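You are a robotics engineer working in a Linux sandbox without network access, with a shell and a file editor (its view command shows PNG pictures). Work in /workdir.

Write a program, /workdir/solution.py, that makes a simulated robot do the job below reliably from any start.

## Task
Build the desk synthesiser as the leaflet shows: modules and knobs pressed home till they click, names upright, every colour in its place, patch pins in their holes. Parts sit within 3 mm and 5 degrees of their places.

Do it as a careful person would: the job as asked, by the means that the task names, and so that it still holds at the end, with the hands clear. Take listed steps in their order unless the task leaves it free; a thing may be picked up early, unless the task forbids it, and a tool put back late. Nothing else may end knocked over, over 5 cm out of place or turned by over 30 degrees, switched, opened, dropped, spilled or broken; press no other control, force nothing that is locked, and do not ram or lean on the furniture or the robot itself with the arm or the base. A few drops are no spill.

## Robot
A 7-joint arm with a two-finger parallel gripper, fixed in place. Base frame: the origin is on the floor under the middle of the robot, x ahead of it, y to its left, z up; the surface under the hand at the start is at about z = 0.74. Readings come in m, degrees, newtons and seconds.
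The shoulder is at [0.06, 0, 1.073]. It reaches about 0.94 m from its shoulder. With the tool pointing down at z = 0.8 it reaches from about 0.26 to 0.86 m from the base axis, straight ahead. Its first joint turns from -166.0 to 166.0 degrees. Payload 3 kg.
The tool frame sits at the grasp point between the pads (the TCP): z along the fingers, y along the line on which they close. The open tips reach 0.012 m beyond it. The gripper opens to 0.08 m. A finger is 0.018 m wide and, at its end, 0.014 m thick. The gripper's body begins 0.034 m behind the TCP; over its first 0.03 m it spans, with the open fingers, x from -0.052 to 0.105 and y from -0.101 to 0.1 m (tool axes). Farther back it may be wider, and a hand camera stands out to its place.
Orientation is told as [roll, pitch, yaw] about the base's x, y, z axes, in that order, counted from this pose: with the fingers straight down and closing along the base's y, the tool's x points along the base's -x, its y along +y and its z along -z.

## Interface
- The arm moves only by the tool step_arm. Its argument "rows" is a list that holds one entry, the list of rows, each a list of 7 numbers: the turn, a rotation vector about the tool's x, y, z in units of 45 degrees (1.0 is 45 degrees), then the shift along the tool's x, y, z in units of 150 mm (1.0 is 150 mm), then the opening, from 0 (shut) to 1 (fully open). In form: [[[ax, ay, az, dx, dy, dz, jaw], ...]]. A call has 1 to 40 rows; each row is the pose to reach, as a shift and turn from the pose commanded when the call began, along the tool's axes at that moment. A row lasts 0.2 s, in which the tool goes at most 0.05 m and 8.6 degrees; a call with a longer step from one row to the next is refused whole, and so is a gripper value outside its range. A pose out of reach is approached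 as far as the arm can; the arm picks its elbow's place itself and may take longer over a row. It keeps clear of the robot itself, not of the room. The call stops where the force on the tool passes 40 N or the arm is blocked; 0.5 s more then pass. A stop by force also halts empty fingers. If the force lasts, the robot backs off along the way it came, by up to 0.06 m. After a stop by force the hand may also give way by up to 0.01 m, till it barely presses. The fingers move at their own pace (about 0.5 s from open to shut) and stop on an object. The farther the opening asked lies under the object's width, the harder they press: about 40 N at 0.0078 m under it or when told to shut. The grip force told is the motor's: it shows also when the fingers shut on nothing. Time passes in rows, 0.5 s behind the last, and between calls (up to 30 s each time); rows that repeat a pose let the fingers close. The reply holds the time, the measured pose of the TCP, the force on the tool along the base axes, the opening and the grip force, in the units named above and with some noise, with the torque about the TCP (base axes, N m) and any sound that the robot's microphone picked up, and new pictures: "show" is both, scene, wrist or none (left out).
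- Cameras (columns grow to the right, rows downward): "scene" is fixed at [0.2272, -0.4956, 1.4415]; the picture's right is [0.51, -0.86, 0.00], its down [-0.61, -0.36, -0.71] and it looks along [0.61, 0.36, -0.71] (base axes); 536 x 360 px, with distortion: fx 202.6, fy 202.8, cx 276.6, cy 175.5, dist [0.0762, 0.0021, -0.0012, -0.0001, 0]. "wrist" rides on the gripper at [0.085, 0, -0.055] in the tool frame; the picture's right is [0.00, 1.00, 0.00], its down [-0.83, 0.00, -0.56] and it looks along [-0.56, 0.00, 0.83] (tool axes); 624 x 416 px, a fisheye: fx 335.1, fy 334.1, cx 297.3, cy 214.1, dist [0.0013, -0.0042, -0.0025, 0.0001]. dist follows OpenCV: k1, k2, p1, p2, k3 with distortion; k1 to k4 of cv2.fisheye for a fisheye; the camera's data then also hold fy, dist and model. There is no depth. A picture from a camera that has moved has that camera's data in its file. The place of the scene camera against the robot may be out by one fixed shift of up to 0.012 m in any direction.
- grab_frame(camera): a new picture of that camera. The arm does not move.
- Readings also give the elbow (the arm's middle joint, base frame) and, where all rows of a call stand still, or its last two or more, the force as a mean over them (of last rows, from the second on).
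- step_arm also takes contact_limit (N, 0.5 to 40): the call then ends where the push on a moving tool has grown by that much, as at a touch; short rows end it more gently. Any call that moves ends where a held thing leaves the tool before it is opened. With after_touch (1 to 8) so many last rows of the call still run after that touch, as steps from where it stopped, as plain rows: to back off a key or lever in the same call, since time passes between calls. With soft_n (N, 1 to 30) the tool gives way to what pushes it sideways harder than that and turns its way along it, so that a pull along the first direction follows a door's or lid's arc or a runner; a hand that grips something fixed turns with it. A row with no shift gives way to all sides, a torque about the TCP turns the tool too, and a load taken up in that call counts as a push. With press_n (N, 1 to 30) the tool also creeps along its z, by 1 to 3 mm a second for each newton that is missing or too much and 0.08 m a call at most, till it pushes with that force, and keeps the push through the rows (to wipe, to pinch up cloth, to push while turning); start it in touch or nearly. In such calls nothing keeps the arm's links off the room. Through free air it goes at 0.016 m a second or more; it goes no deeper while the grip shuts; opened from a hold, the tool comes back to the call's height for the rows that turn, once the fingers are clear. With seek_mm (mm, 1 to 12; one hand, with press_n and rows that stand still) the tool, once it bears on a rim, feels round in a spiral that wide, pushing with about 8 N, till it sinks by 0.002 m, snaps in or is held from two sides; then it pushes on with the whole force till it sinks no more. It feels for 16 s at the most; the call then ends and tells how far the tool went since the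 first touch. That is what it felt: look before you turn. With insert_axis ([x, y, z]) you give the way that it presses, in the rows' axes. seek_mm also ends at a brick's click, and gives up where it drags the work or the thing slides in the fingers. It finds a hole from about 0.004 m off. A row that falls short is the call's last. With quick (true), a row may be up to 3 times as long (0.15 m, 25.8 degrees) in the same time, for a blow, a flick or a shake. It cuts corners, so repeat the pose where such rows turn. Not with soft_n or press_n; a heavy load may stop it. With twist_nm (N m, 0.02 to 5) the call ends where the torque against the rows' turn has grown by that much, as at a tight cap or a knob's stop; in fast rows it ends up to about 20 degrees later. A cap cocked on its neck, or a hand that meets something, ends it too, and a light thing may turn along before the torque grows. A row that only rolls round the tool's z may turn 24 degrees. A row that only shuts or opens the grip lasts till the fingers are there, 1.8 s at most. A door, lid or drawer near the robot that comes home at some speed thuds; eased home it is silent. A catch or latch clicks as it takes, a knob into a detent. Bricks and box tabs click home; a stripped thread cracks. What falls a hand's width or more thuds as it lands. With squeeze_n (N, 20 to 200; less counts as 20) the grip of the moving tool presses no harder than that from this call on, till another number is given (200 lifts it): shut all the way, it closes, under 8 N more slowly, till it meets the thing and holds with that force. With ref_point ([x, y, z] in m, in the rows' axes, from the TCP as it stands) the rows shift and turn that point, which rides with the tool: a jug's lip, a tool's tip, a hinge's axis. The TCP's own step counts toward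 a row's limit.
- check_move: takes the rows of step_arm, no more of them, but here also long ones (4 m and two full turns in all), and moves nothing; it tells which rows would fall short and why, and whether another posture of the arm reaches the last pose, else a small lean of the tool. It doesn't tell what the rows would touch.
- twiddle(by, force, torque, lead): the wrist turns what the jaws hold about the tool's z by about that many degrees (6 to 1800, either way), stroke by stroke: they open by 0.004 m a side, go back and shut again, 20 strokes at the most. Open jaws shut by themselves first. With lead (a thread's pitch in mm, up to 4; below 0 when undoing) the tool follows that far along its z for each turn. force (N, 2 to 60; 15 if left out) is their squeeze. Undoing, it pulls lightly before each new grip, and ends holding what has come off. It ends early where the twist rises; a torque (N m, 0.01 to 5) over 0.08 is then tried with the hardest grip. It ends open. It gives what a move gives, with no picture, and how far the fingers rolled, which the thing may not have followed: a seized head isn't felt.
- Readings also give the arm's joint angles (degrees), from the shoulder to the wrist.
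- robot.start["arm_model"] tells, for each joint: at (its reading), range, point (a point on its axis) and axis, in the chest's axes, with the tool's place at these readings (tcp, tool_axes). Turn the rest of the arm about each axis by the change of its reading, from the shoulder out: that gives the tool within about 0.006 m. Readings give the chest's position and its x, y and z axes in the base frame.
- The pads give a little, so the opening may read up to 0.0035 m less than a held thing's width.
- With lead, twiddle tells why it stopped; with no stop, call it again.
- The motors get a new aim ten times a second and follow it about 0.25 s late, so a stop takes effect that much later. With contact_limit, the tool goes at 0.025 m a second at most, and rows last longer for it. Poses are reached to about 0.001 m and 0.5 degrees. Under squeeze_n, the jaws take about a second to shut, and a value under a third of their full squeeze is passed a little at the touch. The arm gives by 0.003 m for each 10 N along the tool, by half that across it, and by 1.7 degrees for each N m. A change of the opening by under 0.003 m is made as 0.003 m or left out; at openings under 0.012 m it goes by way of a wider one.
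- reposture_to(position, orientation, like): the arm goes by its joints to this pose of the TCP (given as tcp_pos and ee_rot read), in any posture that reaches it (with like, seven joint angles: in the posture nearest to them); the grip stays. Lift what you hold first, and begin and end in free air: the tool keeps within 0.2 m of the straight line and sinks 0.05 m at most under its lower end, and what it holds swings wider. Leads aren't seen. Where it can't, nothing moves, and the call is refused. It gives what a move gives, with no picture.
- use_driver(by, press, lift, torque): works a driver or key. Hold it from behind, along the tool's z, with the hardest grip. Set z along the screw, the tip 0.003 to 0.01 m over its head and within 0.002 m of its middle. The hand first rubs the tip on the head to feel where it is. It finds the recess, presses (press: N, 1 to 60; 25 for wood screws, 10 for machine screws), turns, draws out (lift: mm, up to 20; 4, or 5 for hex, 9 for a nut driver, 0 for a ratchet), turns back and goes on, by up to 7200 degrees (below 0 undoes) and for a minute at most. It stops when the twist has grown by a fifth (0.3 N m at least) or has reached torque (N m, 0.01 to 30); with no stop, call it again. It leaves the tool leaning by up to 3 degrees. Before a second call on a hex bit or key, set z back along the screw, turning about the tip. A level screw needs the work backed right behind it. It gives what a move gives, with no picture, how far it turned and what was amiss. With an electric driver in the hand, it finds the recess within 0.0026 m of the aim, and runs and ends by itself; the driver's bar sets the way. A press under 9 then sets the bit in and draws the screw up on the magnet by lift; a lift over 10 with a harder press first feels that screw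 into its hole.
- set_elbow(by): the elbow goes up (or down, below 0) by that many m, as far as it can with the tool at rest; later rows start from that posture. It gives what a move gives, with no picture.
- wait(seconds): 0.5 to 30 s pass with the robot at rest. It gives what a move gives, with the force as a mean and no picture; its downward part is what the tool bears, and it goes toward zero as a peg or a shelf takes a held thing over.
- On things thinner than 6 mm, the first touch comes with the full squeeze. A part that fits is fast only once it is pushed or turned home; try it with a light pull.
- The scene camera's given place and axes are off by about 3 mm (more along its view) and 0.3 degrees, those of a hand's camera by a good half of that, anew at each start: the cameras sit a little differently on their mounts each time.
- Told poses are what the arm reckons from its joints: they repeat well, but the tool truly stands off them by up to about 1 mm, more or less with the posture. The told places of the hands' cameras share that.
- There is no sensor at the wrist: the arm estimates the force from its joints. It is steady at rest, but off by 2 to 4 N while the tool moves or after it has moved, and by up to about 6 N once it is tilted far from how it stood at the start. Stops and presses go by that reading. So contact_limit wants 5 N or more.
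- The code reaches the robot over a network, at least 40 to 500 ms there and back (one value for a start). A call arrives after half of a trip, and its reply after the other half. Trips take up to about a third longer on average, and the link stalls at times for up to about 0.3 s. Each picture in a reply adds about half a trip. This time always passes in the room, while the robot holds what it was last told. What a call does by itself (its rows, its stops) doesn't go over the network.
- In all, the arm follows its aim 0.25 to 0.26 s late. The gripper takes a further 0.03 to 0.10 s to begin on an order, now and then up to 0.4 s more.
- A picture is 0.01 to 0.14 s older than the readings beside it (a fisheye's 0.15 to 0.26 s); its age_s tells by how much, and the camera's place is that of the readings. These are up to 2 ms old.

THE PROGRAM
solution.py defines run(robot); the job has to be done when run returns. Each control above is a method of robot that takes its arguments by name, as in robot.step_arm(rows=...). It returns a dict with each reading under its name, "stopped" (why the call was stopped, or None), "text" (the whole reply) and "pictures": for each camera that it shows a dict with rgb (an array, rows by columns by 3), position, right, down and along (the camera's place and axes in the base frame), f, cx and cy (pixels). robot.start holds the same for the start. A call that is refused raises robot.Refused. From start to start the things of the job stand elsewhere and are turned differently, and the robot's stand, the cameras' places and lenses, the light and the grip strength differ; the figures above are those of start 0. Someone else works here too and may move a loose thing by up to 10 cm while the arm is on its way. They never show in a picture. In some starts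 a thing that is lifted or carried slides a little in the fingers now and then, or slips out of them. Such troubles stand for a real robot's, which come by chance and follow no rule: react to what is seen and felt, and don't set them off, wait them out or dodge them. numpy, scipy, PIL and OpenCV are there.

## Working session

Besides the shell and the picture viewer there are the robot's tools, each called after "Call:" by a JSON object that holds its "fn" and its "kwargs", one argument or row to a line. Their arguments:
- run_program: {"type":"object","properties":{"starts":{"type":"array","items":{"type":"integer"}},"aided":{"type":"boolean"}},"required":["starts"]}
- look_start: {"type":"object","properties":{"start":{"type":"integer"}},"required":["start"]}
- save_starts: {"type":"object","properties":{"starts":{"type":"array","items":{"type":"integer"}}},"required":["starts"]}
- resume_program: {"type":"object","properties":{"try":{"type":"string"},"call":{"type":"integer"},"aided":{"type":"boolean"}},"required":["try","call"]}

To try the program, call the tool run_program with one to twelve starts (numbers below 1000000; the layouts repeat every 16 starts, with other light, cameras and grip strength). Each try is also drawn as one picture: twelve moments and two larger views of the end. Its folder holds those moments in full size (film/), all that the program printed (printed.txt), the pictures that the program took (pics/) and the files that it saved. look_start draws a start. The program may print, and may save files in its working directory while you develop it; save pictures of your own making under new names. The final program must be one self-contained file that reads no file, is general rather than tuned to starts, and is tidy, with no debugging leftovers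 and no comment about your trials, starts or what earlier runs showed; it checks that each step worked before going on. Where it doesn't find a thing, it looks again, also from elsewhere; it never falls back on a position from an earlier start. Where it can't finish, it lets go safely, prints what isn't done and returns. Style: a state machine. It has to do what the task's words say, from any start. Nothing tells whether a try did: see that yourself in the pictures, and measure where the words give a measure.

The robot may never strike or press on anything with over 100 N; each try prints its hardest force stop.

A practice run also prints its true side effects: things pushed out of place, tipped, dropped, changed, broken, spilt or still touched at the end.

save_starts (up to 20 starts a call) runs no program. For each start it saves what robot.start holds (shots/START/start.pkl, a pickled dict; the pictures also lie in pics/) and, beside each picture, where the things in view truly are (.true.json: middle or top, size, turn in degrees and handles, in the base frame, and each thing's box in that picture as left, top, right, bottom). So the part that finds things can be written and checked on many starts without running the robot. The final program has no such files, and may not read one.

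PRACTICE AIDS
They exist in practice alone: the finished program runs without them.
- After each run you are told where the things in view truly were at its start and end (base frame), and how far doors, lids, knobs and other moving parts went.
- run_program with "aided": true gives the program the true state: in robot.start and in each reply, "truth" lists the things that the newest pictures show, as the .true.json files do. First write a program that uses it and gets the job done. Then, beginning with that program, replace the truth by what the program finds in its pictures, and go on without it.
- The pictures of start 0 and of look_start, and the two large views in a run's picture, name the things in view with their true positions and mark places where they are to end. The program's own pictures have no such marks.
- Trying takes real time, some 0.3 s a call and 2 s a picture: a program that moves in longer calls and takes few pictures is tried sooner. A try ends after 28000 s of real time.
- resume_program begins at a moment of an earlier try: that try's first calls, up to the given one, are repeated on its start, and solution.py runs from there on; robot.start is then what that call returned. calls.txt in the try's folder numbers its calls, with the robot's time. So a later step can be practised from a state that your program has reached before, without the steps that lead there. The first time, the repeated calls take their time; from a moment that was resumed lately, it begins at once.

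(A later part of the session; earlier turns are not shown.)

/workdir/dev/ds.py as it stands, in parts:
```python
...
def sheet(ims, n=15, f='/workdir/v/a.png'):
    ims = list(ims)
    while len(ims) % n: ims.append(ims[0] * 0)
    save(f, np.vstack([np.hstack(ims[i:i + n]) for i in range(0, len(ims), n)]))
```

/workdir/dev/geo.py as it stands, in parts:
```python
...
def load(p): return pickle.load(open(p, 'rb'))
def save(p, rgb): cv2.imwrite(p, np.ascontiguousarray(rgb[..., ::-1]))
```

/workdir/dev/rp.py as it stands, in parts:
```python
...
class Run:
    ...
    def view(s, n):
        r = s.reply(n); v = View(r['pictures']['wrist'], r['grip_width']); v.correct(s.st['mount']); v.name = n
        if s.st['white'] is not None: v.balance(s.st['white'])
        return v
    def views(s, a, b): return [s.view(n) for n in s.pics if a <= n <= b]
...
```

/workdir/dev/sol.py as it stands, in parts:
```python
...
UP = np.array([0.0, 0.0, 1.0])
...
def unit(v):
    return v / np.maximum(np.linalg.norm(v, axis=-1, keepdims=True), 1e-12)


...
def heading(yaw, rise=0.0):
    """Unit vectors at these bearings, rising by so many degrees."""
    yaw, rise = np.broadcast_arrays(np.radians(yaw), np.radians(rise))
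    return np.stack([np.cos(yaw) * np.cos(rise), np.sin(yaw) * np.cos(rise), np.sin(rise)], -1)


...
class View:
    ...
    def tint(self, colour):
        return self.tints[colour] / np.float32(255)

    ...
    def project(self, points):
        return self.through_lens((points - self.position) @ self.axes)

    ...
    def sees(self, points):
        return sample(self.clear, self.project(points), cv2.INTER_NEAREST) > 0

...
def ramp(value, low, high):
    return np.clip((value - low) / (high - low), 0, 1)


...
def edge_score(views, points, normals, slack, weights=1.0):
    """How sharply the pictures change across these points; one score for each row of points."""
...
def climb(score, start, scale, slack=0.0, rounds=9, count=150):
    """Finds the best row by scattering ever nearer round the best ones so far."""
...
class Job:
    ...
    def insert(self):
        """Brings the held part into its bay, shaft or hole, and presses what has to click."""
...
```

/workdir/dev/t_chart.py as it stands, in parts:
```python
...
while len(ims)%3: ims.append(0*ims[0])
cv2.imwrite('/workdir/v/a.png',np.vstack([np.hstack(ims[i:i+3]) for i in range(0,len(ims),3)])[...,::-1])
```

Call:
{"fn": "run_program", "kwargs": {
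  "starts": [48,49,50,51,52,53,55,56,57],
  "aided": true
}}

```text
start 48: the program ran to its end; ended at 249 s after 97 calls; force stops 0; side effects: none; picture: runs/019_start48/film.png
truly, at the start (base frame, m): synthesiser case middle [0.468, 0.357, 0.762], turned -142.0 degrees; patch pin middle [0.766, 0.284, 0.746], turned 30.0 degrees; patch pin middle [0.868, 0.085, 0.746], turned -34.0 degrees; patch pin middle [0.798, 0.046, 0.749], turned 24.0 degrees; patch pin middle [0.774, 0.211, 0.752], turned 59.0 degrees; patch pin middle [0.859, 0.167, 0.746], turned -140.0 degrees; patch pin middle [0.861, 0.208, 0.746], turned 16.0 degrees; oscillator module middle [0.324, 0.59, 0.769], turned -48.0 degrees; filter module middle [0.264, 0.434, 0.769], turned -48.0 degrees; envelope module middle [0.274, 0.646, 0.769], turned -48.0 degrees; echo module middle [0.163, 0.544, 0.769], turned -48.0 degrees; output module middle [0.375, 0.535, 0.769], turned -48.0 degrees; round knob middle [0.624, 0.225, 0.748], turned 118.0 degrees; round knob middle [0.668, 0.053, 0.754], turned 45.0 degrees; round knob middle [0.616, 0.001, 0.754], turned -123.0 degrees; round knob middle [0.507, 0.128, 0.748], turned 110.0 degrees
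truly, at the end (base frame, m): synthesiser case middle [0.468, 0.357, 0.762], turned -142.0 degrees; patch pin middle [0.766, 0.284, 0.746], turned 30.0 degrees; patch pin middle [0.868, 0.085, 0.746], turned -34.0 degrees; patch pin middle [0.798, 0.046, 0.749], turned 24.0 degrees; patch pin middle [0.774, 0.211, 0.752], turned 59.0 degrees; patch pin middle [0.859, 0.167, 0.746], turned -140.0 degrees; patch pin middle [0.861, 0.208, 0.746], turned 16.0 degrees; oscillator module middle [0.581, 0.444, 0.777], turned -142.0 degrees; filter module middle [0.344, 0.42, 0.768], turned -69.0 degrees; envelope module middle [0.466, 0.435, 0.803], turned -126.0 degrees; echo module middle [0.274, 0.474, 0.769], turned -98.0 degrees; output module middle [0.375, 0.535, 0.77], turned -47.0 degrees; round knob middle [0.624, 0.225, 0.748], turned 118.0 degrees; round knob middle [0.668, 0.053, 0.754], turned 45.0 degrees; round knob middle [0.616, 0.001, 0.754], turned -123.0 degrees; round knob middle [0.507, 0.128, 0.748], turned 110.0 degrees
enve tilt 0 z [0.78, 0.826] off [-0.043  0.046]; echo tilt 1 z [0.746, 0.794] off [-0.046  0.018]; outp tilt 1 z [0.746, 0.794] off [-0.006  0.017];

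start 49: the program ran to its end; ended at 227 s after 81 calls; force stops 0; side effects: none; picture: runs/019_start49/film.png
truly, at the start (base frame, m): synthesiser case middle [0.517, 0.484, 0.762], turned -46.0 degrees; patch pin middle [0.723, 0.426, 0.746], turned 12.0 degrees; patch pin middle [0.739, 0.213, 0.752], turned 153.0 degrees; patch pin middle [0.767, 0.192, 0.752], turned 75.0 degrees; patch pin middle [0.775, 0.451, 0.746], turned -92.0 degrees; patch pin middle [0.649, 0.106, 0.754], turned 173.0 degrees; patch pin middle [0.691, 0.336, 0.752], turned 147.0 degrees; oscillator module middle [0.315, 0.732, 0.769], turned -45.0 degrees; filter module middle [0.262, 0.573, 0.769], turned -45.0 degrees; envelope module middle [0.262, 0.785, 0.769], turned -45.0 degrees; echo module middle [0.196, 0.631, 0.769], turned -13.0 degrees; output module middle [0.368, 0.679, 0.769], turned -45.0 degrees; round knob middle [0.528, 0.235, 0.748], turned -7.0 degrees; round knob middle [0.662, 0.17, 0.754], turned 102.0 degrees; round knob middle [0.882, 0.276, 0.748], turned 149.0 degrees; round knob middle [0.544, 0.301, 0.748], turned -81.0 degrees
truly, at the end (base frame, m): synthesiser case middle [0.517, 0.484, 0.762], turned -46.0 degrees; patch pin middle [0.723, 0.426, 0.746], turned 12.0 degrees; patch pin middle [0.739, 0.213, 0.752], turned 153.0 degrees; patch pin middle [0.767, 0.192, 0.752], turned 75.0 degrees; patch pin middle [0.775, 0.451, 0.746], turned -92.0 degrees; patch pin middle [0.649, 0.106, 0.754], turned 173.0 degrees; patch pin middle [0.691, 0.336, 0.752], turned 147.0 degrees; oscillator module middle [0.315, 0.732, 0.769], turned -45.0 degrees; filter module middle [0.289, 0.573, 0.771], turned -47.0 degrees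; envelope module middle [0.262, 0.785, 0.769], turned -45.0 degrees; echo module middle [0.24, 0.62, 0.769], turned -48.0 degrees; output module middle [0.369, 0.678, 0.769], turned -45.0 degrees; round knob middle [0.528, 0.235, 0.748], turned -7.0 degrees; round knob middle [0.662, 0.17, 0.754], turned 102.0 degrees; round knob middle [0.882, 0.276, 0.748], turned 149.0 degrees; round knob middle [0.544, 0.301, 0.748], turned -81.0 degrees
filt tilt 5 z [0.746, 0.796] off [-0.084  0.012]; echo tilt 0 z [0.746, 0.792] off [-0.06   0.038]; outp tilt 0 z [0.746, 0.792] off [0.002 0.   ];

start 50: the program ran to its end; ended at 290 s after 110 calls; force stops 0; side effects: none; picture: runs/019_start50/film.png
truly, at the start (base frame, m): synthesiser case middle [0.439, 0.305, 0.762], turned -122.0 degrees; patch pin middle [0.745, 0.26, 0.746], turned 27.0 degrees; patch pin middle [0.805, 0.057, 0.746], turned 130.0 degrees; patch pin middle [0.761, -0.039, 0.746], turned 85.0 degrees; patch pin middle [0.817, 0.1, 0.753], turned 67.0 degrees; patch pin middle [0.695, 0.194, 0.755], turned 150.0 degrees; oscillator module middle [0.301, 0.565, 0.769], turned -48.0 degrees; filter module middle [0.241, 0.408, 0.769], turned -48.0 degrees; envelope module middle [0.25, 0.62, 0.769], turned -48.0 degrees; echo module middle [0.177, 0.49, 0.769], turned -167.0 degrees; output module middle [0.351, 0.509, 0.769], turned -48.0 degrees; round knob middle [0.556, 0.041, 0.754], turned -174.0 degrees; round knob middle [0.587, -0.075, 0.748], turned -27.0 degrees; round knob middle [0.644, -0.073, 0.754], turned 97.0 degrees; round knob middle [0.66, 0.111, 0.754], turned 166.0 degrees; round knob middle [0.632, -0.008, 0.754], turned 42.0 degrees
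truly, at the end (base frame, m): synthesiser case middle [0.44, 0.305, 0.762], turned -122.0 degrees; patch pin middle [0.695, 0.194, 0.755], turned 150.0 degrees; oscillator module middle [0.516, 0.425, 0.777], turned -122.0 degrees; filter module middle [0.491, 0.386, 0.777], turned -123.0 degrees; envelope module middle [0.362, 0.397, 0.762], turned -64.0 degrees; echo module middle [0.266, 0.359, 0.767], turned 44.0 degrees; output module middle [0.416, 0.267, 0.793], turned -122.0 degrees; round knob middle [0.466, 0.065, 0.748], turned -83.0 degrees; knob board middle [0.672, 0.057, 0.75], turned -45.0 degrees; module board middle [0.245, 0.514, 0.744], turned -48.0 degrees
truly, parts that move: kitchen scale tare button slides from 0 (shut) to 2 (open) mm: -0 at the start, -0 to -0 on the way, -0 at the end
enve tilt 84 z [0.737, 0.787] off [-0.039 -0.032]; echo tilt 134 z [0.727, 0.807] off [-0.088 -0.009]; outp tilt 12 z [0.766, 0.82] off [-0.    -0.004];

start 51: the program ran to its end; ended at 247 s after 88 calls; force stops 0; side effects: none; picture: runs/019_start51/film.png
truly, at the start (base frame, m): synthesiser case middle [0.504, 0.364, 0.762], turned 134.0 degrees; patch pin middle [0.757, 0.251, 0.754], turned 139.0 degrees; patch pin middle [0.785, 0.073, 0.746], turned 160.0 degrees; patch pin middle [0.711, 0.07, 0.752], turned -62.0 degrees; patch pin middle [0.743, 0.306, 0.746], turned 36.0 degrees; patch pin middle [0.785, 0.17, 0.764], turned -45.0 degrees; patch pin middle [0.823, 0.252, 0.746], turned 1.0 degrees; oscillator module middle [0.279, 0.626, 0.769], turned -45.0 degrees; filter module middle [0.226, 0.467, 0.769], turned -45.0 degrees; envelope module middle [0.226, 0.679, 0.769], turned -45.0 degrees; echo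 module middle [0.158, 0.547, 0.769], turned 82.0 degrees; output module middle [0.332, 0.573, 0.769], turned -45.0 degrees; round knob middle [0.505, 0.19, 0.748], turned -142.0 degrees; round knob middle [0.842, 0.176, 0.748], turned 98.0 degrees; round knob middle [0.62, -0.001, 0.754], turned 57.0 degrees; round knob middle [0.545, 0.174, 0.748], turned -112.0 degrees
truly, at the end (base frame, m): synthesiser case middle [0.504, 0.364, 0.762], turned 134.0 degrees; patch pin middle [0.757, 0.251, 0.754], turned 139.0 degrees; patch pin middle [0.785, 0.073, 0.746], turned 160.0 degrees; patch pin middle [0.711, 0.07, 0.752], turned -62.0 degrees; patch pin middle [0.743, 0.306, 0.746], turned 36.0 degrees; patch pin middle [0.785, 0.17, 0.764], turned -45.0 degrees; patch pin middle [0.823, 0.252, 0.746], turned 1.0 degrees; oscillator module middle [0.602, 0.262, 0.777], turned 134.0 degrees; filter module middle [0.302, 0.403, 0.768], turned -131.0 degrees; envelope module middle [0.512, 0.357, 0.801], turned 147.0 degrees; echo module middle [0.158, 0.547, 0.769], turned 82.0 degrees; output module middle [0.332, 0.573, 0.769], turned -45.0 degrees; round knob middle [0.505, 0.19, 0.748], turned -142.0 degrees; round knob middle [0.842, 0.176, 0.748], turned 98.0 degrees; round knob middle [0.62, -0.001, 0.754], turned 57.0 degrees; round knob middle [0.545, 0.174, 0.748], turned -112.0 degrees
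filt tilt 62 z [0.737, 0.798] off [-0.03  -0.011]; enve tilt 14 z [0.769, 0.834] off [-0.012  0.016];

start 52: the program ran to its end; ended at 303 s after 103 calls; force stops 0; side effects: none; picture: runs/019_start52/film.png
truly, at the start (base frame, m): synthesiser case middle [0.494, 0.369, 0.762], turned -44.0 degrees; patch pin middle [0.788, 0.076, 0.746], turned -144.0 degrees; patch pin middle [0.73, 0.173, 0.752], turned 57.0 degrees; patch pin middle [0.707, 0.445, 0.746], turned 37.0 degrees; patch pin middle [0.848, 0.213, 0.752], turned 37.0 degrees; patch pin middle [0.733, 0.327, 0.756], turned -146.0 degrees; oscillator module middle [0.315, 0.661, 0.769], turned -45.0 degrees; filter module middle [0.262, 0.502, 0.769], turned -45.0 degrees; envelope module middle [0.262, 0.714, 0.769], turned -45.0 degrees; echo module middle [0.161, 0.571, 0.769], turned 14.0 degrees; output module middle [0.368, 0.608, 0.769], turned -45.0 degrees; round knob middle [0.646, 0.204, 0.754], turned -10.0 degrees; round knob middle [0.668, 0.124, 0.754], turned 45.0 degrees; round knob middle [0.672, 0.068, 0.754], turned 88.0 degrees; round knob middle [0.504, 0.182, 0.748], turned 170.0 degrees; round knob middle [0.633, 0.088, 0.754], turned 45.0 degrees
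truly, at the end (base frame, m): synthesiser case middle [0.494, 0.369, 0.762], turned -44.0 degrees; patch pin middle [0.718, 0.28, 0.752], turned 135.0 degrees; patch pin middle [0.788, 0.076, 0.746], turned -144.0 degrees; patch pin middle [0.73, 0.173, 0.752], turned 57.0 degrees; patch pin middle [0.707, 0.445, 0.746], turned 37.0 degrees; patch pin middle [0.848, 0.213, 0.752], turned 37.0 degrees; patch pin middle [0.733, 0.327, 0.756], turned -146.0 degrees; oscillator module middle [0.392, 0.467, 0.777], turned -44.0 degrees; filter module middle [0.425, 0.435, 0.777], turned -44.0 degrees; envelope module middle [0.424, 0.462, 0.813], turned -46.0 degrees; echo module middle [0.161, 0.571, 0.769], turned 14.0 degrees; output module middle [0.496, 0.392, 0.803], turned -44.0 degrees; round knob middle [0.646, 0.204, 0.754], turned -10.0 degrees; round knob middle [0.668, 0.124, 0.754], turned 45.0 degrees; round knob middle [0.672, 0.068, 0.754], turned 88.0 degrees; round knob middle [0.504, 0.182, 0.748], turned 170.0 degrees
enve tilt 32 z [0.779, 0.848] off [-0.036  0.06 ]; outp tilt 0 z [0.78, 0.826] off [-0.03  0.05];

start 53: the program ran to its end; ended at 307 s after 105 calls; force stops 0; side effects: none; picture: runs/019_start53/film.png
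truly, at the start (base frame, m): synthesiser case middle [0.481, 0.347, 0.762], turned 69.0 degrees; patch pin middle [0.734, 0.297, 0.746], turned -174.0 degrees; patch pin middle [0.855, 0.085, 0.746], turned 135.0 degrees; patch pin middle [0.81, 0.052, 0.746], turned -18.0 degrees; patch pin middle [0.703, 0.261, 0.746], turned 84.0 degrees; patch pin middle [0.696, -0.002, 0.752], turned -20.0 degrees; patch pin middle [0.822, 0.252, 0.746], turned -117.0 degrees; oscillator module middle [0.32, 0.597, 0.769], turned -43.0 degrees; filter module middle [0.273, 0.436, 0.769], turned -43.0 degrees; envelope module middle [0.265, 0.648, 0.769], turned -43.0 degrees; echo module middle [0.186, 0.507, 0.769], turned -46.0 degrees; output module middle [0.375, 0.546, 0.769], turned -43.0 degrees; round knob middle [0.501, 0.085, 0.748], turned -30.0 degrees; round knob middle [0.654, 0.059, 0.754], turned 155.0 degrees; round knob middle [0.703, -0.098, 0.748], turned -123.0 degrees; round knob middle [0.59, 0.18, 0.748], turned -27.0 degrees
truly, at the end (base frame, m): synthesiser case middle [0.481, 0.347, 0.762], turned 69.0 degrees; patch pin middle [0.734, 0.297, 0.746], turned -174.0 degrees; patch pin middle [0.855, 0.085, 0.746], turned 135.0 degrees; patch pin middle [0.81, 0.052, 0.746], turned -18.0 degrees; patch pin middle [0.703, 0.261, 0.746], turned 84.0 degrees; patch pin middle [0.822, 0.252, 0.746], turned -117.0 degrees; oscillator module middle [0.32, 0.311, 0.762], turned -5.0 degrees; filter module middle [0.273, 0.436, 0.769], turned -43.0 degrees; envelope module middle [0.281, 0.572, 0.768], turned -23.0 degrees; echo module middle [0.336, 0.427, 0.769], turned -47.0 degrees; output module middle [0.463, 0.429, 0.803], turned 40.0 degrees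; round knob middle [0.501, 0.085, 0.748], turned -30.0 degrees; round knob middle [0.654, 0.059, 0.754], turned 155.0 degrees; round knob middle [0.703, -0.098, 0.748], turned -123.0 degrees; round knob middle [0.59, 0.18, 0.748], turned -27.0 degrees; round knob middle [0.691, 0.022, 0.754], turned 118.0 degrees
osci tilt 38 z [0.732, 0.847] off [-0.038  0.061]; enve tilt 84 z [0.743, 0.793] off [-0.054  0.048]; echo tilt 20 z [0.738, 0.8] off [-0.028  0.02 ]; outp tilt 0 z [0.78, 0.826] off [-0.018  0.023];

start 55: the program ran to its end; ended at 239 s after 86 calls; force stops 0; side effects: none; picture: runs/019_start55/film.png
truly, at the start (base frame, m): synthesiser case middle [0.309, 0.431, 0.762], turned 51.0 degrees; patch pin middle [0.581, 0.285, 0.752], turned 135.0 degrees; patch pin middle [0.66, 0.068, 0.746], turned 122.0 degrees; patch pin middle [0.658, 0.142, 0.756], turned 151.0 degrees; patch pin middle [0.546, 0.396, 0.746], turned -8.0 degrees; patch pin middle [0.679, 0.205, 0.764], turned -45.0 degrees; patch pin middle [0.506, 0.367, 0.746], turned 136.0 degrees; oscillator module middle [0.202, 0.7, 0.769], turned -44.0 degrees; filter module middle [0.151, 0.54, 0.769], turned -44.0 degrees; envelope module middle [0.148, 0.752, 0.769], turned -44.0 degrees; echo module middle [0.042, 0.622, 0.769], turned -41.0 degrees; output module middle [0.256, 0.647, 0.769], turned -44.0 degrees; round knob middle [0.446, 0.098, 0.754], turned 29.0 degrees; round knob middle [0.532, 0.036, 0.754], turned 163.0 degrees; round knob middle [0.732, 0.17, 0.748], turned 37.0 degrees; round knob middle [0.451, 0.219, 0.748], turned -6.0 degrees
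truly, at the end (base frame, m): synthesiser case middle [0.309, 0.431, 0.762], turned 51.0 degrees; patch pin middle [0.581, 0.285, 0.752], turned 135.0 degrees; patch pin middle [0.66, 0.068, 0.746], turned 122.0 degrees; patch pin middle [0.658, 0.142, 0.756], turned 151.0 degrees; patch pin middle [0.546, 0.396, 0.746], turned -8.0 degrees; patch pin middle [0.679, 0.205, 0.764], turned -45.0 degrees; patch pin middle [0.506, 0.367, 0.746], turned 136.0 degrees; oscillator module middle [0.22, 0.32, 0.777], turned 52.0 degrees; filter module middle [0.249, 0.356, 0.777], turned 51.0 degrees; envelope module middle [0.279, 0.39, 0.79], turned 51.0 degrees; echo module middle [0.042, 0.622, 0.769], turned -41.0 degrees; output module middle [0.256, 0.647, 0.769], turned -44.0 degrees; round knob middle [0.446, 0.098, 0.754], turned 29.0 degrees; round knob middle [0.532, 0.036, 0.754], turned 163.0 degrees; round knob middle [0.732, 0.17, 0.748], turned 37.0 degrees; round knob middle [0.451, 0.219, 0.748], turned -6.0 degrees
enve tilt 11 z [0.755, 0.825] off [ 0.002 -0.002];

start 56: the program ran to its end; ended at 331 s after 122 calls; force stops 0; side effects: none; picture: runs/019_start56/film.png
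truly, at the start (base frame, m): synthesiser case middle [0.481, 0.405, 0.762], turned -102.0 degrees; patch pin middle [0.752, 0.343, 0.746], turned 115.0 degrees; patch pin middle [0.732, 0.147, 0.752], turned -94.0 degrees; patch pin middle [0.759, 0.157, 0.752], turned -121.0 degrees; patch pin middle [0.699, 0.351, 0.746], turned -28.0 degrees; patch pin middle [0.82, 0.205, 0.764], turned -45.0 degrees; patch pin middle [0.737, 0.386, 0.746], turned -63.0 degrees; oscillator module middle [0.335, 0.683, 0.769], turned -46.0 degrees; filter module middle [0.28, 0.525, 0.769], turned -46.0 degrees; envelope module middle [0.283, 0.737, 0.769], turned -46.0 degrees; echo module middle [0.175, 0.632, 0.769], turned -46.0 degrees; output module middle [0.387, 0.629, 0.769], turned -46.0 degrees; round knob middle [0.663, 0.174, 0.754], turned 69.0 degrees; round knob middle [0.689, 0.119, 0.754], turned 99.0 degrees; round knob middle [0.651, 0.0, 0.748], turned 97.0 degrees; round knob middle [0.633, 0.159, 0.754], turned 45.0 degrees
truly, at the end (base frame, m): synthesiser case middle [0.481, 0.405, 0.762], turned -102.0 degrees; patch pin middle [0.752, 0.343, 0.746], turned 115.0 degrees; patch pin middle [0.732, 0.147, 0.752], turned -94.0 degrees; patch pin middle [0.759, 0.157, 0.752], turned -121.0 degrees; patch pin middle [0.699, 0.351, 0.746], turned -28.0 degrees; patch pin middle [0.82, 0.205, 0.764], turned -45.0 degrees; patch pin middle [0.737, 0.386, 0.746], turned -63.0 degrees; oscillator module middle [0.347, 0.712, 0.77], turned -94.0 degrees; filter module middle [0.401, 0.507, 0.787], turned -73.0 degrees; envelope module middle [0.34, 0.638, 0.784], turned -64.0 degrees; echo module middle [0.483, 0.409, 0.791], turned -102.0 degrees;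 output module middle [0.389, 0.625, 0.769], turned -42.0 degrees; round knob middle [0.663, 0.174, 0.754], turned 69.0 degrees; round knob middle [0.689, 0.119, 0.754], turned 99.0 degrees; round knob middle [0.651, 0.0, 0.748], turned 97.0 degrees; round knob middle [0.633, 0.159, 0.754], turned 45.0 degrees
osci tilt 77 z [0.743, 0.798] off [-0.072  0.08 ]; filt tilt 32 z [0.732, 0.842] off [-0.072  0.006]; enve tilt 40 z [0.741, 0.828] off [-0.059  0.059]; echo tilt 13 z [0.755, 0.828] off [0.001 0.   ];

start 57: the program ran to its end; ended at 230 s after 81 calls; force stops 0; side effects: none; picture: runs/019_start57/film.png
truly, at the start (base frame, m): synthesiser case middle [0.685, -0.069, 0.762], turned 8.0 degrees; patch pin middle [0.836, -0.379, 0.746], turned -9.0 degrees; patch pin middle [0.725, -0.385, 0.764], turned -90.0 degrees; patch pin middle [0.665, -0.454, 0.746], turned -87.0 degrees; patch pin middle [0.86, -0.269, 0.746], turned -92.0 degrees; patch pin middle [0.655, -0.318, 0.752], turned -172.0 degrees; patch pin middle [0.8, -0.332, 0.752], turned -6.0 degrees; oscillator module middle [0.74, 0.295, 0.769], turned -90.0 degrees; filter module middle [0.653, 0.094, 0.763], turned 124.0 degrees; envelope module middle [0.74, 0.37, 0.769], turned -90.0 degrees; echo module middle [0.585, 0.346, 0.769], turned -88.0 degrees; output module middle [0.74, 0.22, 0.769], turned -90.0 degrees; round knob middle [0.61, -0.204, 0.748], turned 7.0 degrees; round knob middle [0.627, -0.355, 0.754], turned -171.0 degrees; round knob middle [0.56, -0.385, 0.754], turned 0.0 degrees; round knob middle [0.535, -0.203, 0.748], turned -7.0 degrees
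truly, at the end (base frame, m): synthesiser case middle [0.685, -0.069, 0.762], turned 8.0 degrees; patch pin middle [0.836, -0.379, 0.746], turned -9.0 degrees; patch pin middle [0.725, -0.385, 0.764], turned -90.0 degrees; patch pin middle [0.665, -0.454, 0.746], turned -87.0 degrees; patch pin middle [0.86, -0.269, 0.746], turned -92.0 degrees; patch pin middle [0.655, -0.318, 0.752], turned -172.0 degrees; patch pin middle [0.8, -0.332, 0.752], turned -6.0 degrees; oscillator module middle [0.544, -0.088, 0.777], turned 8.0 degrees; filter module middle [0.594, -0.075, 0.803], turned 15.0 degrees; envelope module middle [0.74, 0.37, 0.769], turned -90.0 degrees; echo module middle [0.585, 0.346, 0.769], turned -88.0 degrees; output module middle [0.726, -0.016, 0.803], turned -8.0 degrees; round knob middle [0.61, -0.204, 0.748], turned 7.0 degrees; round knob middle [0.627, -0.355, 0.754], turned -171.0 degrees; round knob middle [0.56, -0.385, 0.754], turned 0.0 degrees; round knob middle [0.535, -0.203, 0.748], turned -7.0 degrees
filt tilt 0 z [0.78, 0.826] off [0.006 0.008]; outp tilt 0 z [0.78, 0.826] off [0.001 0.049];
```

```bash
cd /workdir/dev; cat > dr.py <<'E'
from rp import *
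def all_drops():
    out=[]
    for d in sorted(glob.glob('/workdir/runs/*/drops.pkl')):
        R=Run(d.split('/')[-2])
        for x in pickle.load(open(d,'rb')): x['R']=R; x['name']=d.split('/')[-2][-2:]+x['colour'][:3]; out.append(x)
    return out
def crop(v,c,half=100,size=250):
    u=np.round(v.project(c)).astype(int); o=u-half
    im=np.pad(v.rgb,((half,half),(half,half),(0,0)))[max(u[1],0):u[1]+2*half,max(u[0],0):u[0]+2*half]
    return cv2.resize(im,(size,size),interpolation=cv2.INTER_CUBIC),o,size/(2*half)
E
python3 - <<'E'
from dr import *
ims=[]
for x in all_drops():
    if x['truth']['tilt']<30: continue
    V=x['R'].views(*x['calls']); c=np.array(x['truth']['centre'])
    row=[crop(v,c,120,230)[0] for v in V[2:]]
    row+=[row[0]*0]*(6-len(row)); cv2.putText(row[0],f"{x['name']} {x['truth']['tilt']}",(2,14),0,.5,(255,255,255)); ims.append(np.hstack(row[:6]))
save('/workdir/v/a.png',np.vstack(ims[:5])); save('/workdir/v/b.png',np.vstack(ims[5:]))
E
```

```text
(no output)
```

View /workdir/v/a.png

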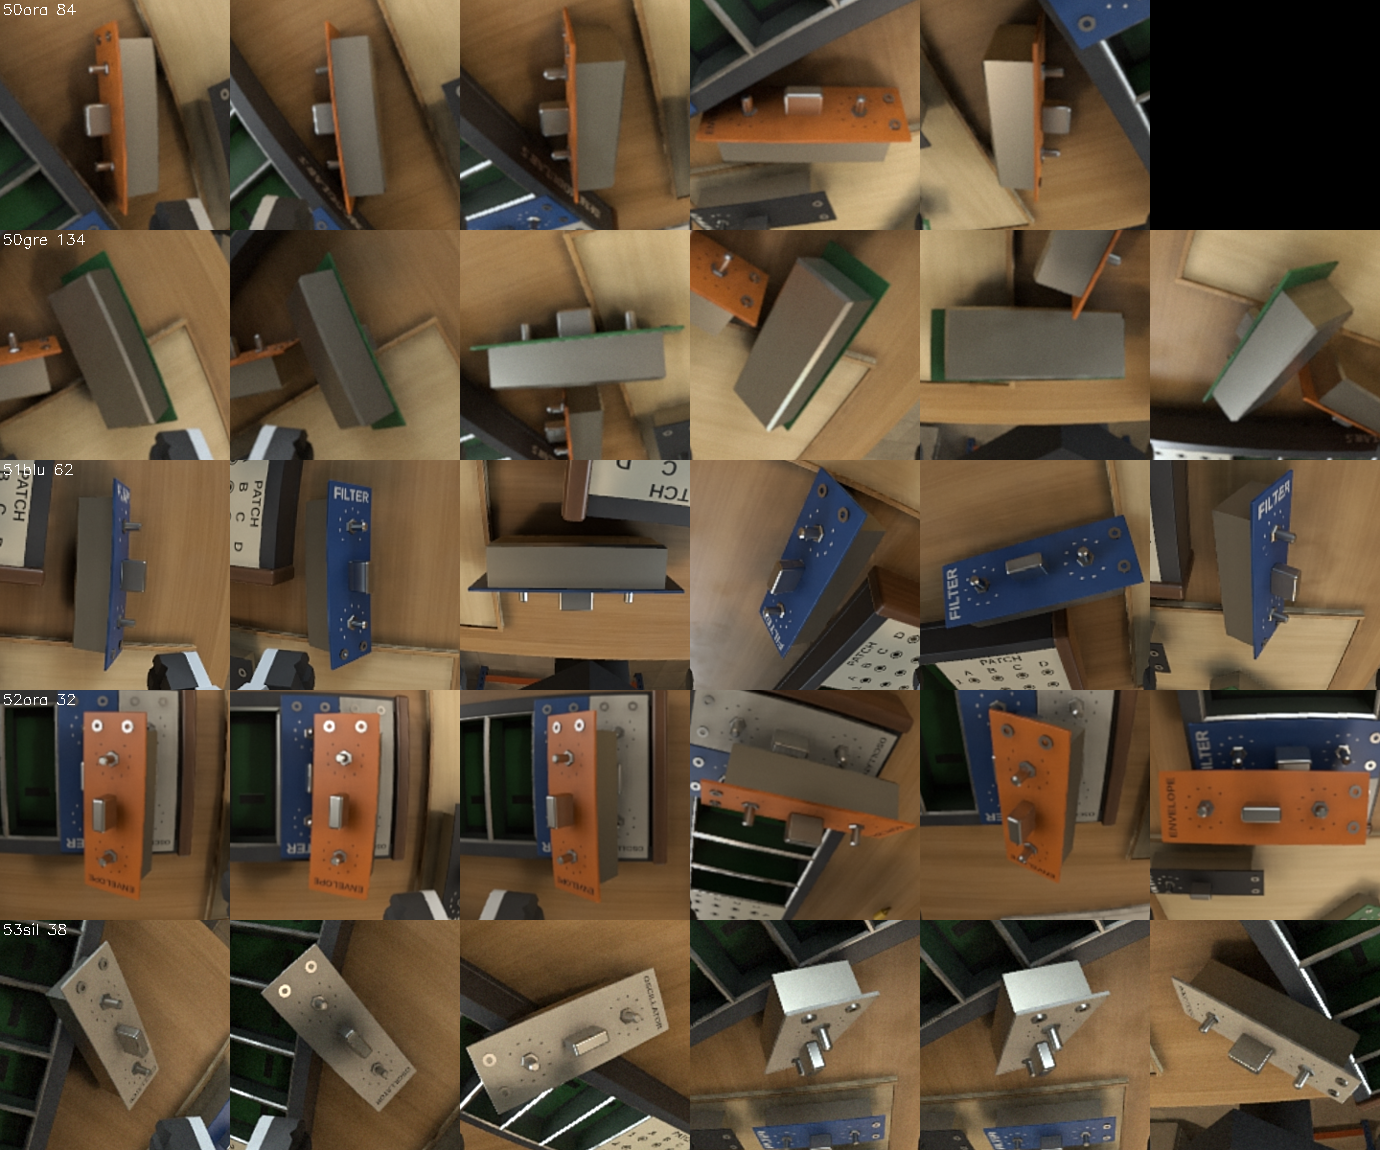

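View /workdir/v/b.png

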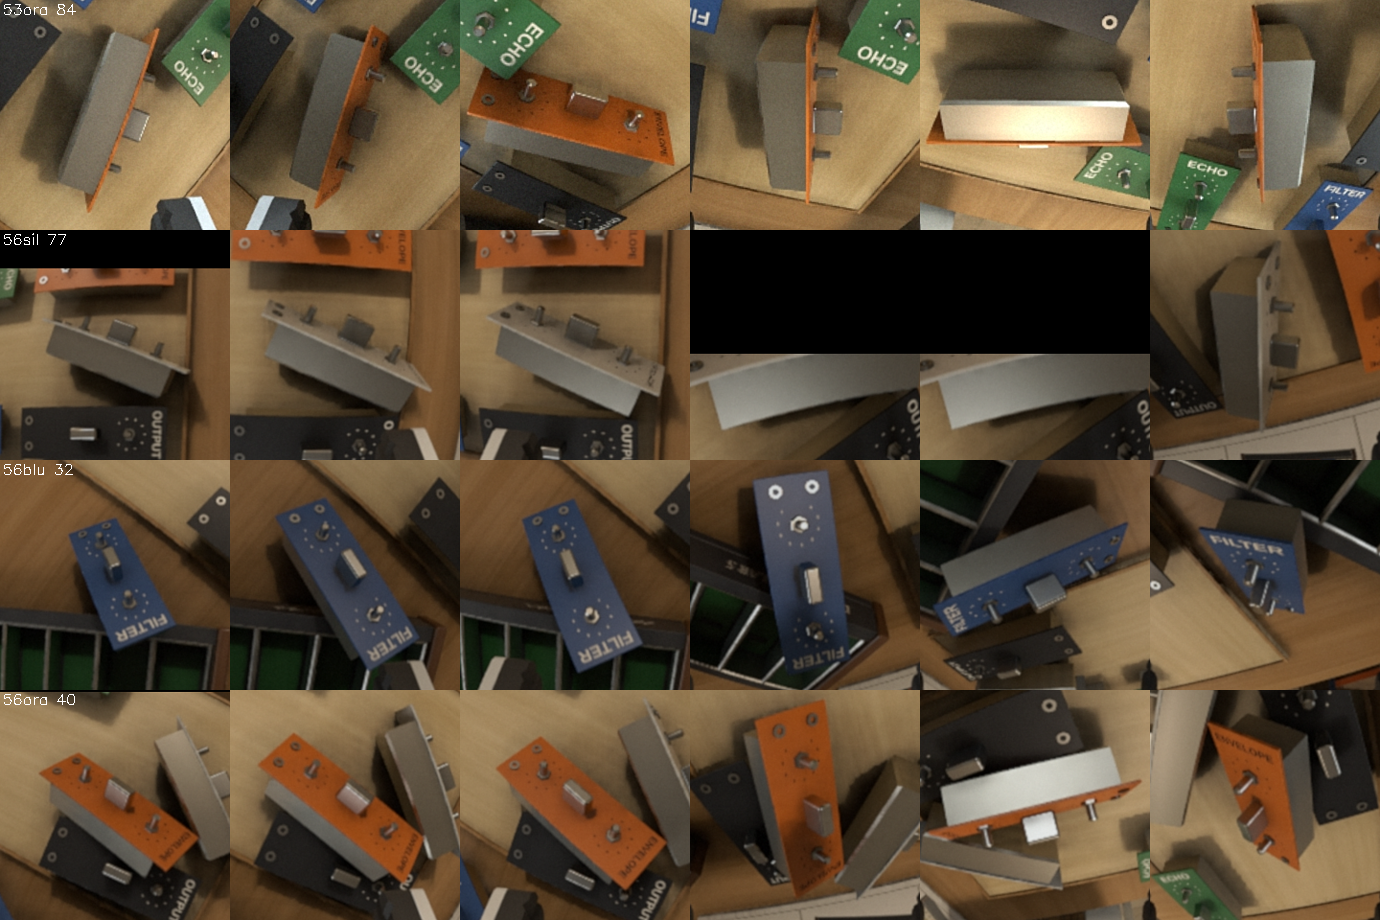

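```bash
cd /workdir/dev; cat > m6.py <<'E'
from dr import *
BOXES = np.array([[(-0.0225, -0.064, -0.002), (0.0225, 0.064, 0.0)],
                  [(-0.0195, -0.052, -0.028), (0.0195, 0.052, -0.002)],
                  [(-0.0045, -0.011, 0.0), (0.0045, 0.011, 0.018)]])

def box_edges(boxes, steps):
    rows = []
    for number, (corners, step) in enumerate(zip(boxes, steps)):
        for axis, ends in itertools.product(range(3), itertools.product((0, 1), repeat=2)):
            others = [other for other in range(3) if other != axis]
            faces = np.eye(3)[others] * (2 * np.array(ends)[:, None] - 1)
            count = round(np.ptp(corners[:, axis]) / step)
            for along in np.linspace(*corners[:, axis], 2 * count + 1)[1::2]:
                rows.append([np.insert(corners[ends, others], axis, along), *faces, np.full(3, number)])
    return np.array(rows).transpose(1, 0, 2)
EDGES = box_edges(BOXES, (0.012, 0.014, 0.008))

def hidden(points, camera):
    rays = camera - points
    crossings = (BOXES[:2, :, None, None] + np.array([2e-4, -2e-4])[:, None, None, None] - points) / rays
    enter, leave = crossings.min(1).max(-1), crossings.max(1).min(-1)
    return ((enter < leave) & (leave > 0)).any(0)

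def turns(rows):
    return Rotation.from_euler('ZXY', rows[:, 3:6], degrees=True).as_matrix()

def module_edges(view, rows, E=None):
    points, first, second, number = EDGES if E is None else E
    axes = turns(rows)
    camera = (view.position - rows[:, None, :3]) @ axes
    rays = camera - points
    facing = ((rays * first).sum(-1) > 0).astype(int) + ((rays * second).sum(-1) > 0)
    weights = np.array([0, 1, 0.3])[facing] * ~hidden(points, camera)
    normals = unit(np.cross(rays, np.cross(first, second)))
    normals *= np.sign((normals * (first + second)).sum(-1, keepdims=True))
    back = axes.transpose(0, 2, 1)
    return rows[:, None, :3] + points @ back, normals @ back, weights

def edges_only(views, rows, slack, E=None):
    return np.mean([edge_score([v], p, n, slack, w) for v in views for p, n, w in [module_edges(v, rows, E)]], 0)

def overlay(v, row, c=None, half=120, size=230):
    im, o, k = crop(v, row[:3] if c is None else c, half, size); p, n, w = module_edges(v, row[None])
    for u in (v.project(p[0][w[0] > 0]) - o + .5) * k - .5: cv2.circle(im, tuple(np.round(u).astype(int).tolist()), 1, (255, 0, 255), -1)
    return im
E
cat > t_m6a.py <<'E'
from m6 import *
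from multiprocessing import Pool
D=all_drops()
def f(i):
    x=D[i]; V=x['R'].views(*x['calls'])[2:]; t=x['truth']; c=np.array(t['centre']); V=[v for v in V if v.sees(c[None])[0]]
    rows=[]
    for d in np.arange(0,360,3.):
        for dy in (-4,0,4,176,180,184):
            n=heading(d,90-t['tilt']); h=heading(t['yaw']+dy); xm=unit(h-(h@n)/max(abs(n[2]),1e-3)*np.sign(n[2])*UP)
            A=np.column_stack([xm,np.cross(n,xm),n]); rows.append([*(c+0.005*n),*Rotation.from_matrix(A).as_euler('ZXY',degrees=True)])
    rows=np.array(rows); s=edges_only(V,rows,0.001)
    row,q=climb(lambda r,sl:edges_only(V,r,sl),rows[np.argsort(-s)[:20]],(.002,.002,.002,3,3,4),slack=.001,rounds=11)
    return row,q
with Pool(4) as p: out=p.map(f,range(len(D)))
pickle.dump({x['name']:o[0] for x,o in zip(D,out)},open('gt6.pkl','wb'))
ims=[]
for x,(row,q) in zip(D,out):
    n=turns(row[None])[0][:,2]
    print(x['name'],x['truth']['tilt'],row[3:].round(0),f'tilt {np.degrees(np.arccos(n[2])):.0f} q{q:.2f}',((row[:3]-.005*n-x['truth']['centre'])*1000).round(1))
    V=x['R'].views(*x['calls']); ims.append(overlay(V[3],row))
sheet(ims,6)
E
nproc; time python3 t_m6a.py
```

```text
2
48ora 0 [54. -0. -1.] tilt 1 q0.58 [1.5 0.8 1. ]
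48gre 1 [-96.   2.   1.] tilt 2 q0.55 [ 1.7  0.2 -0.6]
48bla 1 [-47.  -1.  -1.] tilt 2 q0.49 [ 1.5 -0.5  1.4]
49blu 5 [-47.   1.  -4.] tilt 4 q0.53 [-1.2 -0.7 -0.5]
49gre 0 [-48.   1.   0.] tilt 1 q0.54 [-1.6  0.  -0.5]
49bla 0 [-45.  -1.   0.] tilt 1 q0.52 [-1.  -1.3  0.2]
50ora 84 [115.  -0. -84.] tilt 84 q0.49 [0.5 1.2 0.4]
50gre 134 [-143.   -7.  135.] tilt 135 q0.47 [-0.5  1.1  0.4]
50bla 12 [ 58.   0. -13.] tilt 13 q0.42 [-0.1  1.3 -0. ]
51blu 62 [ 48.  -0. -62.] tilt 62 q0.50 [ 0.5 -0.3 -0.4]
51ora 14 [147.   4.  12.] tilt 13 q0.58 [ 0.4 -0.6  0.4]
52ora 32 [136.   3. -30.] tilt 30 q0.51 [1.2 0.6 1.4]
52bla 0 [-45.  -0.  -0.] tilt 1 q0.47 [ 0.5  0.1 -0.1]
53sil 38 [ 25. -29. -25.] tilt 38 q0.46 [-0.8  0.8  1. ]
53ora 84 [-23.   0. -84.] tilt 84 q0.48 [0.4 1.  0.6]
53gre 20 [133.   1. -20.] tilt 20 q0.56 [-0.2  0.9  0.4]
53bla 0 [-140.   -1.   -1.] tilt 1 q0.51 [0.3 0.1 0.1]
55ora 11 [-129.  -11.    1.] tilt 12 q0.54 [-1.2  1.4 -0. ]
56sil 77 [-67.   0. -77.] tilt 77 q0.43 [ 1.7 -1.   0.8]
56blu 32 [-64.  27. -20.] tilt 33 q0.55 [ 0.8 -0.8  0.9]
56ora 40 [125. -12.  39.] tilt 41 q0.50 [ 1.3 -0.1  1. ]
56gre 13 [ 78. -13.  -0.] tilt 13 q0.50 [ 1.1 -0.9  1.7]
57blu 0 [15. -0. -3.] tilt 3 q0.57 [-1.1  0.6 -1.1]
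57bla 0 [172.  -0.  -0.] tilt 0 q0.48 [-1.7  0.5 -2.5]
real	0m19.747s
user	0m32.453s
sys	0m0.710s
```

View /workdir/v/a.png

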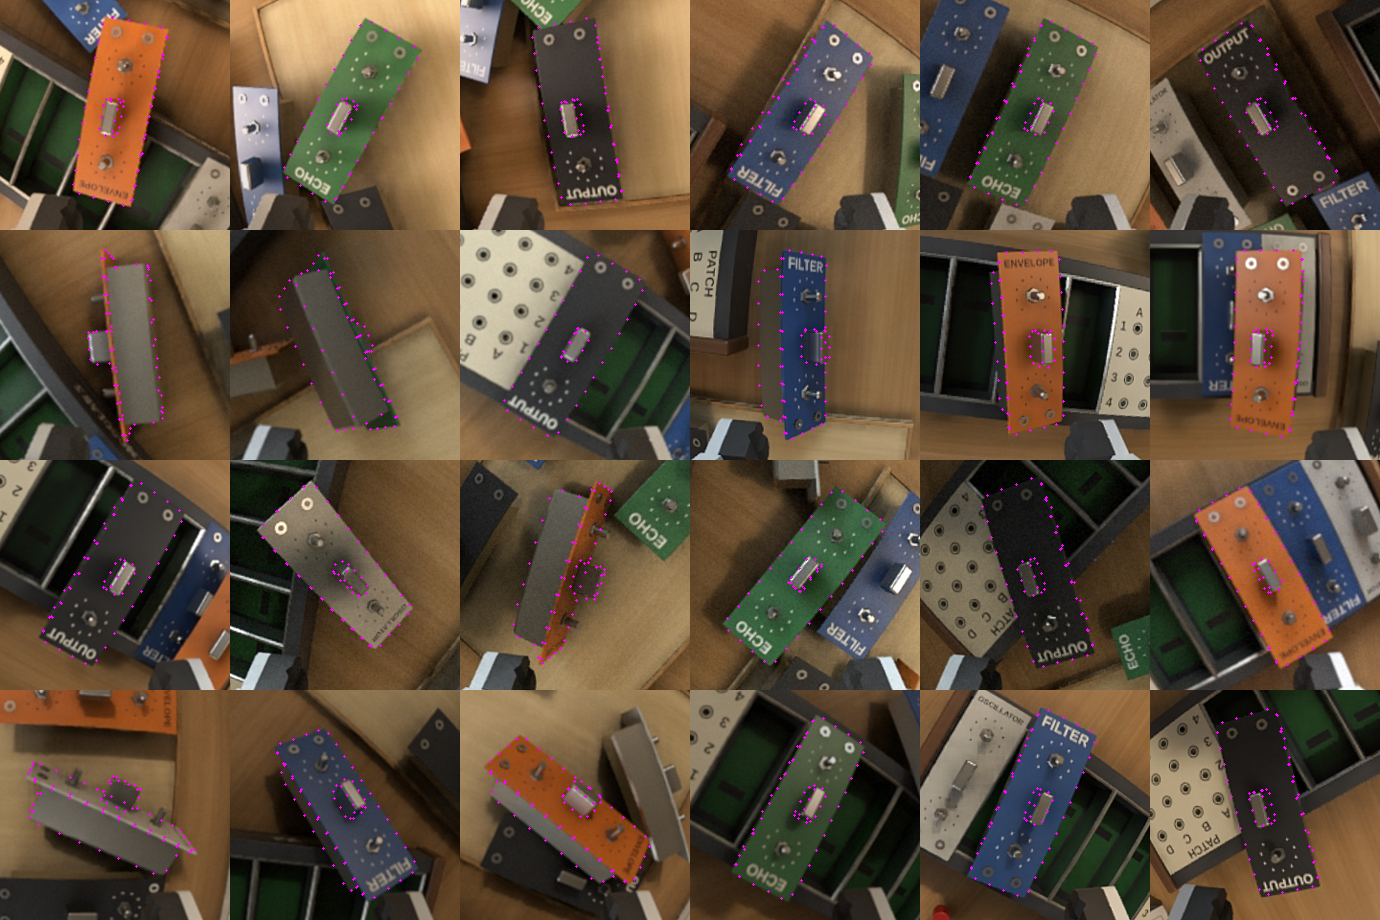

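```bash
cd /workdir/dev; cat > t_m6b.py <<'E'
from m6 import *
import m6
D=[x for x in all_drops()]; GT=pickle.load(open('gt6.pkl','rb'))
for x in D:
    x['V']=[v for v in x['R'].views(*x['calls'])[2:] if v.sees(GT[x['name']][None,:3])[0]]
def boxes(p):
    px,py,pt,bx,by,bz,tx,ty,tz=p/1000
    return np.array([[(-px,-py,-pt),(px,py,0)],[(-bx,-by,-bz),(bx,by,-pt)],[(-tx,-ty,0),(tx,ty,tz)]])
p=np.array([22.5,64,2,19.5,52,28,4.5,11,18.])
def tot(p,S):
    m6.BOXES=boxes(p); E=box_edges(m6.BOXES,(.012,.014,.008)); return np.mean([edges_only(x['V'],GT[x['name']][None],0,E)[0] for x in S])
for it in range(2):
    for k in range(9):
        ds=np.arange(-2,2.01,.25); s=[tot(p+d*np.eye(9)[k],D if k not in(3,4,5) else [x for x in D if x['truth']['tilt']>10]) for d in ds if (p+d*np.eye(9)[k]).min()>0.4 or 1]
        p[k]+=ds[np.argmax(s)]
    m6.BOXES=boxes(p); E=box_edges(m6.BOXES,(.012,.014,.008))
    for x in D: GT[x['name']],q=climb(lambda r,sl:edges_only(x['V'],r,sl,E),GT[x['name']],(.0005,.0005,.0005,.5,.5,1.5),rounds=6,count=60)
    print(p,tot(p,D))
print([ (x['truth']['tilt'],round(float(np.degrees(np.arccos(turns(GT[x['name']][None])[0][2,2]))),1)) for x in D])
pickle.dump(GT,open('gt6.pkl','wb'))
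E
time python3 t_m6b.py 2>&1 | tail -5
```

```text
[22.5  64.    2.   19.5  51.75 27.25  4.   10.   17.5 ] 0.5171848947328499
[22.5  63.75  2.   19.5  51.75 27.    4.   10.   17.5 ] 0.5177691273381643
[(0, 1.0), (1, 2.1), (1, 1.6), (5, 5.0), (0, 0.7), (0, 0.7), (84, 83.6), (134, 135.8), (12, 12.9), (62, 62.1), (14, 13.3), (32, 31.0), (0, 0.9), (38, 37.7), (84, 83.8), (20, 21.0), (0, 1.0), (11, 11.4), (77, 77.0), (32, 33.1), (40, 40.6), (13, 13.3), (0, 3.0), (0, 0.8)]
real	0m24.053s
user	0m23.544s
sys	0m0.693s
```

```bash
cd /workdir/dev; cat > t_m6c.py <<'E'
from m6 import *
D=all_drops(); GT=pickle.load(open('gt6.pkl','rb')); ims=[]
for x in D:
    if x['name'] not in ('50gre','53sil','56sil','50bla','53ora','51blu'): continue
    V=x['R'].views(*x['calls']); row=GT[x['name']]; r=[]
    for v in (V[2],V[4],V[-1]):
        r.append(crop(v,row[:3],120,230)[0])
        red, light, blue = np.moveaxis(v.log - np.float32(x['R'].st['white']), -1, 0)
        a, b = red - light, light - blue
        warmth, hue = 0.56 * a + 0.83 * b, 0.83 * a - 0.56 * b
        plain = ramp(np.abs(hue), 0.25, 0.12) * ramp(warmth, -0.4, -0.27)
        G=plain*ramp(warmth,.22,.10)
        rgb=v.rgb; v.rgb=np.uint8(255*np.dstack([v.tint(x['colour']),G,0*G])); r.append(crop(v,row[:3],120,230)[0]); v.rgb=rgb
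    ims.append(np.hstack(r))
save('/workdir/v/a.png',np.vstack(ims))
E
python3 t_m6c.py
```

```text
(no output)
```

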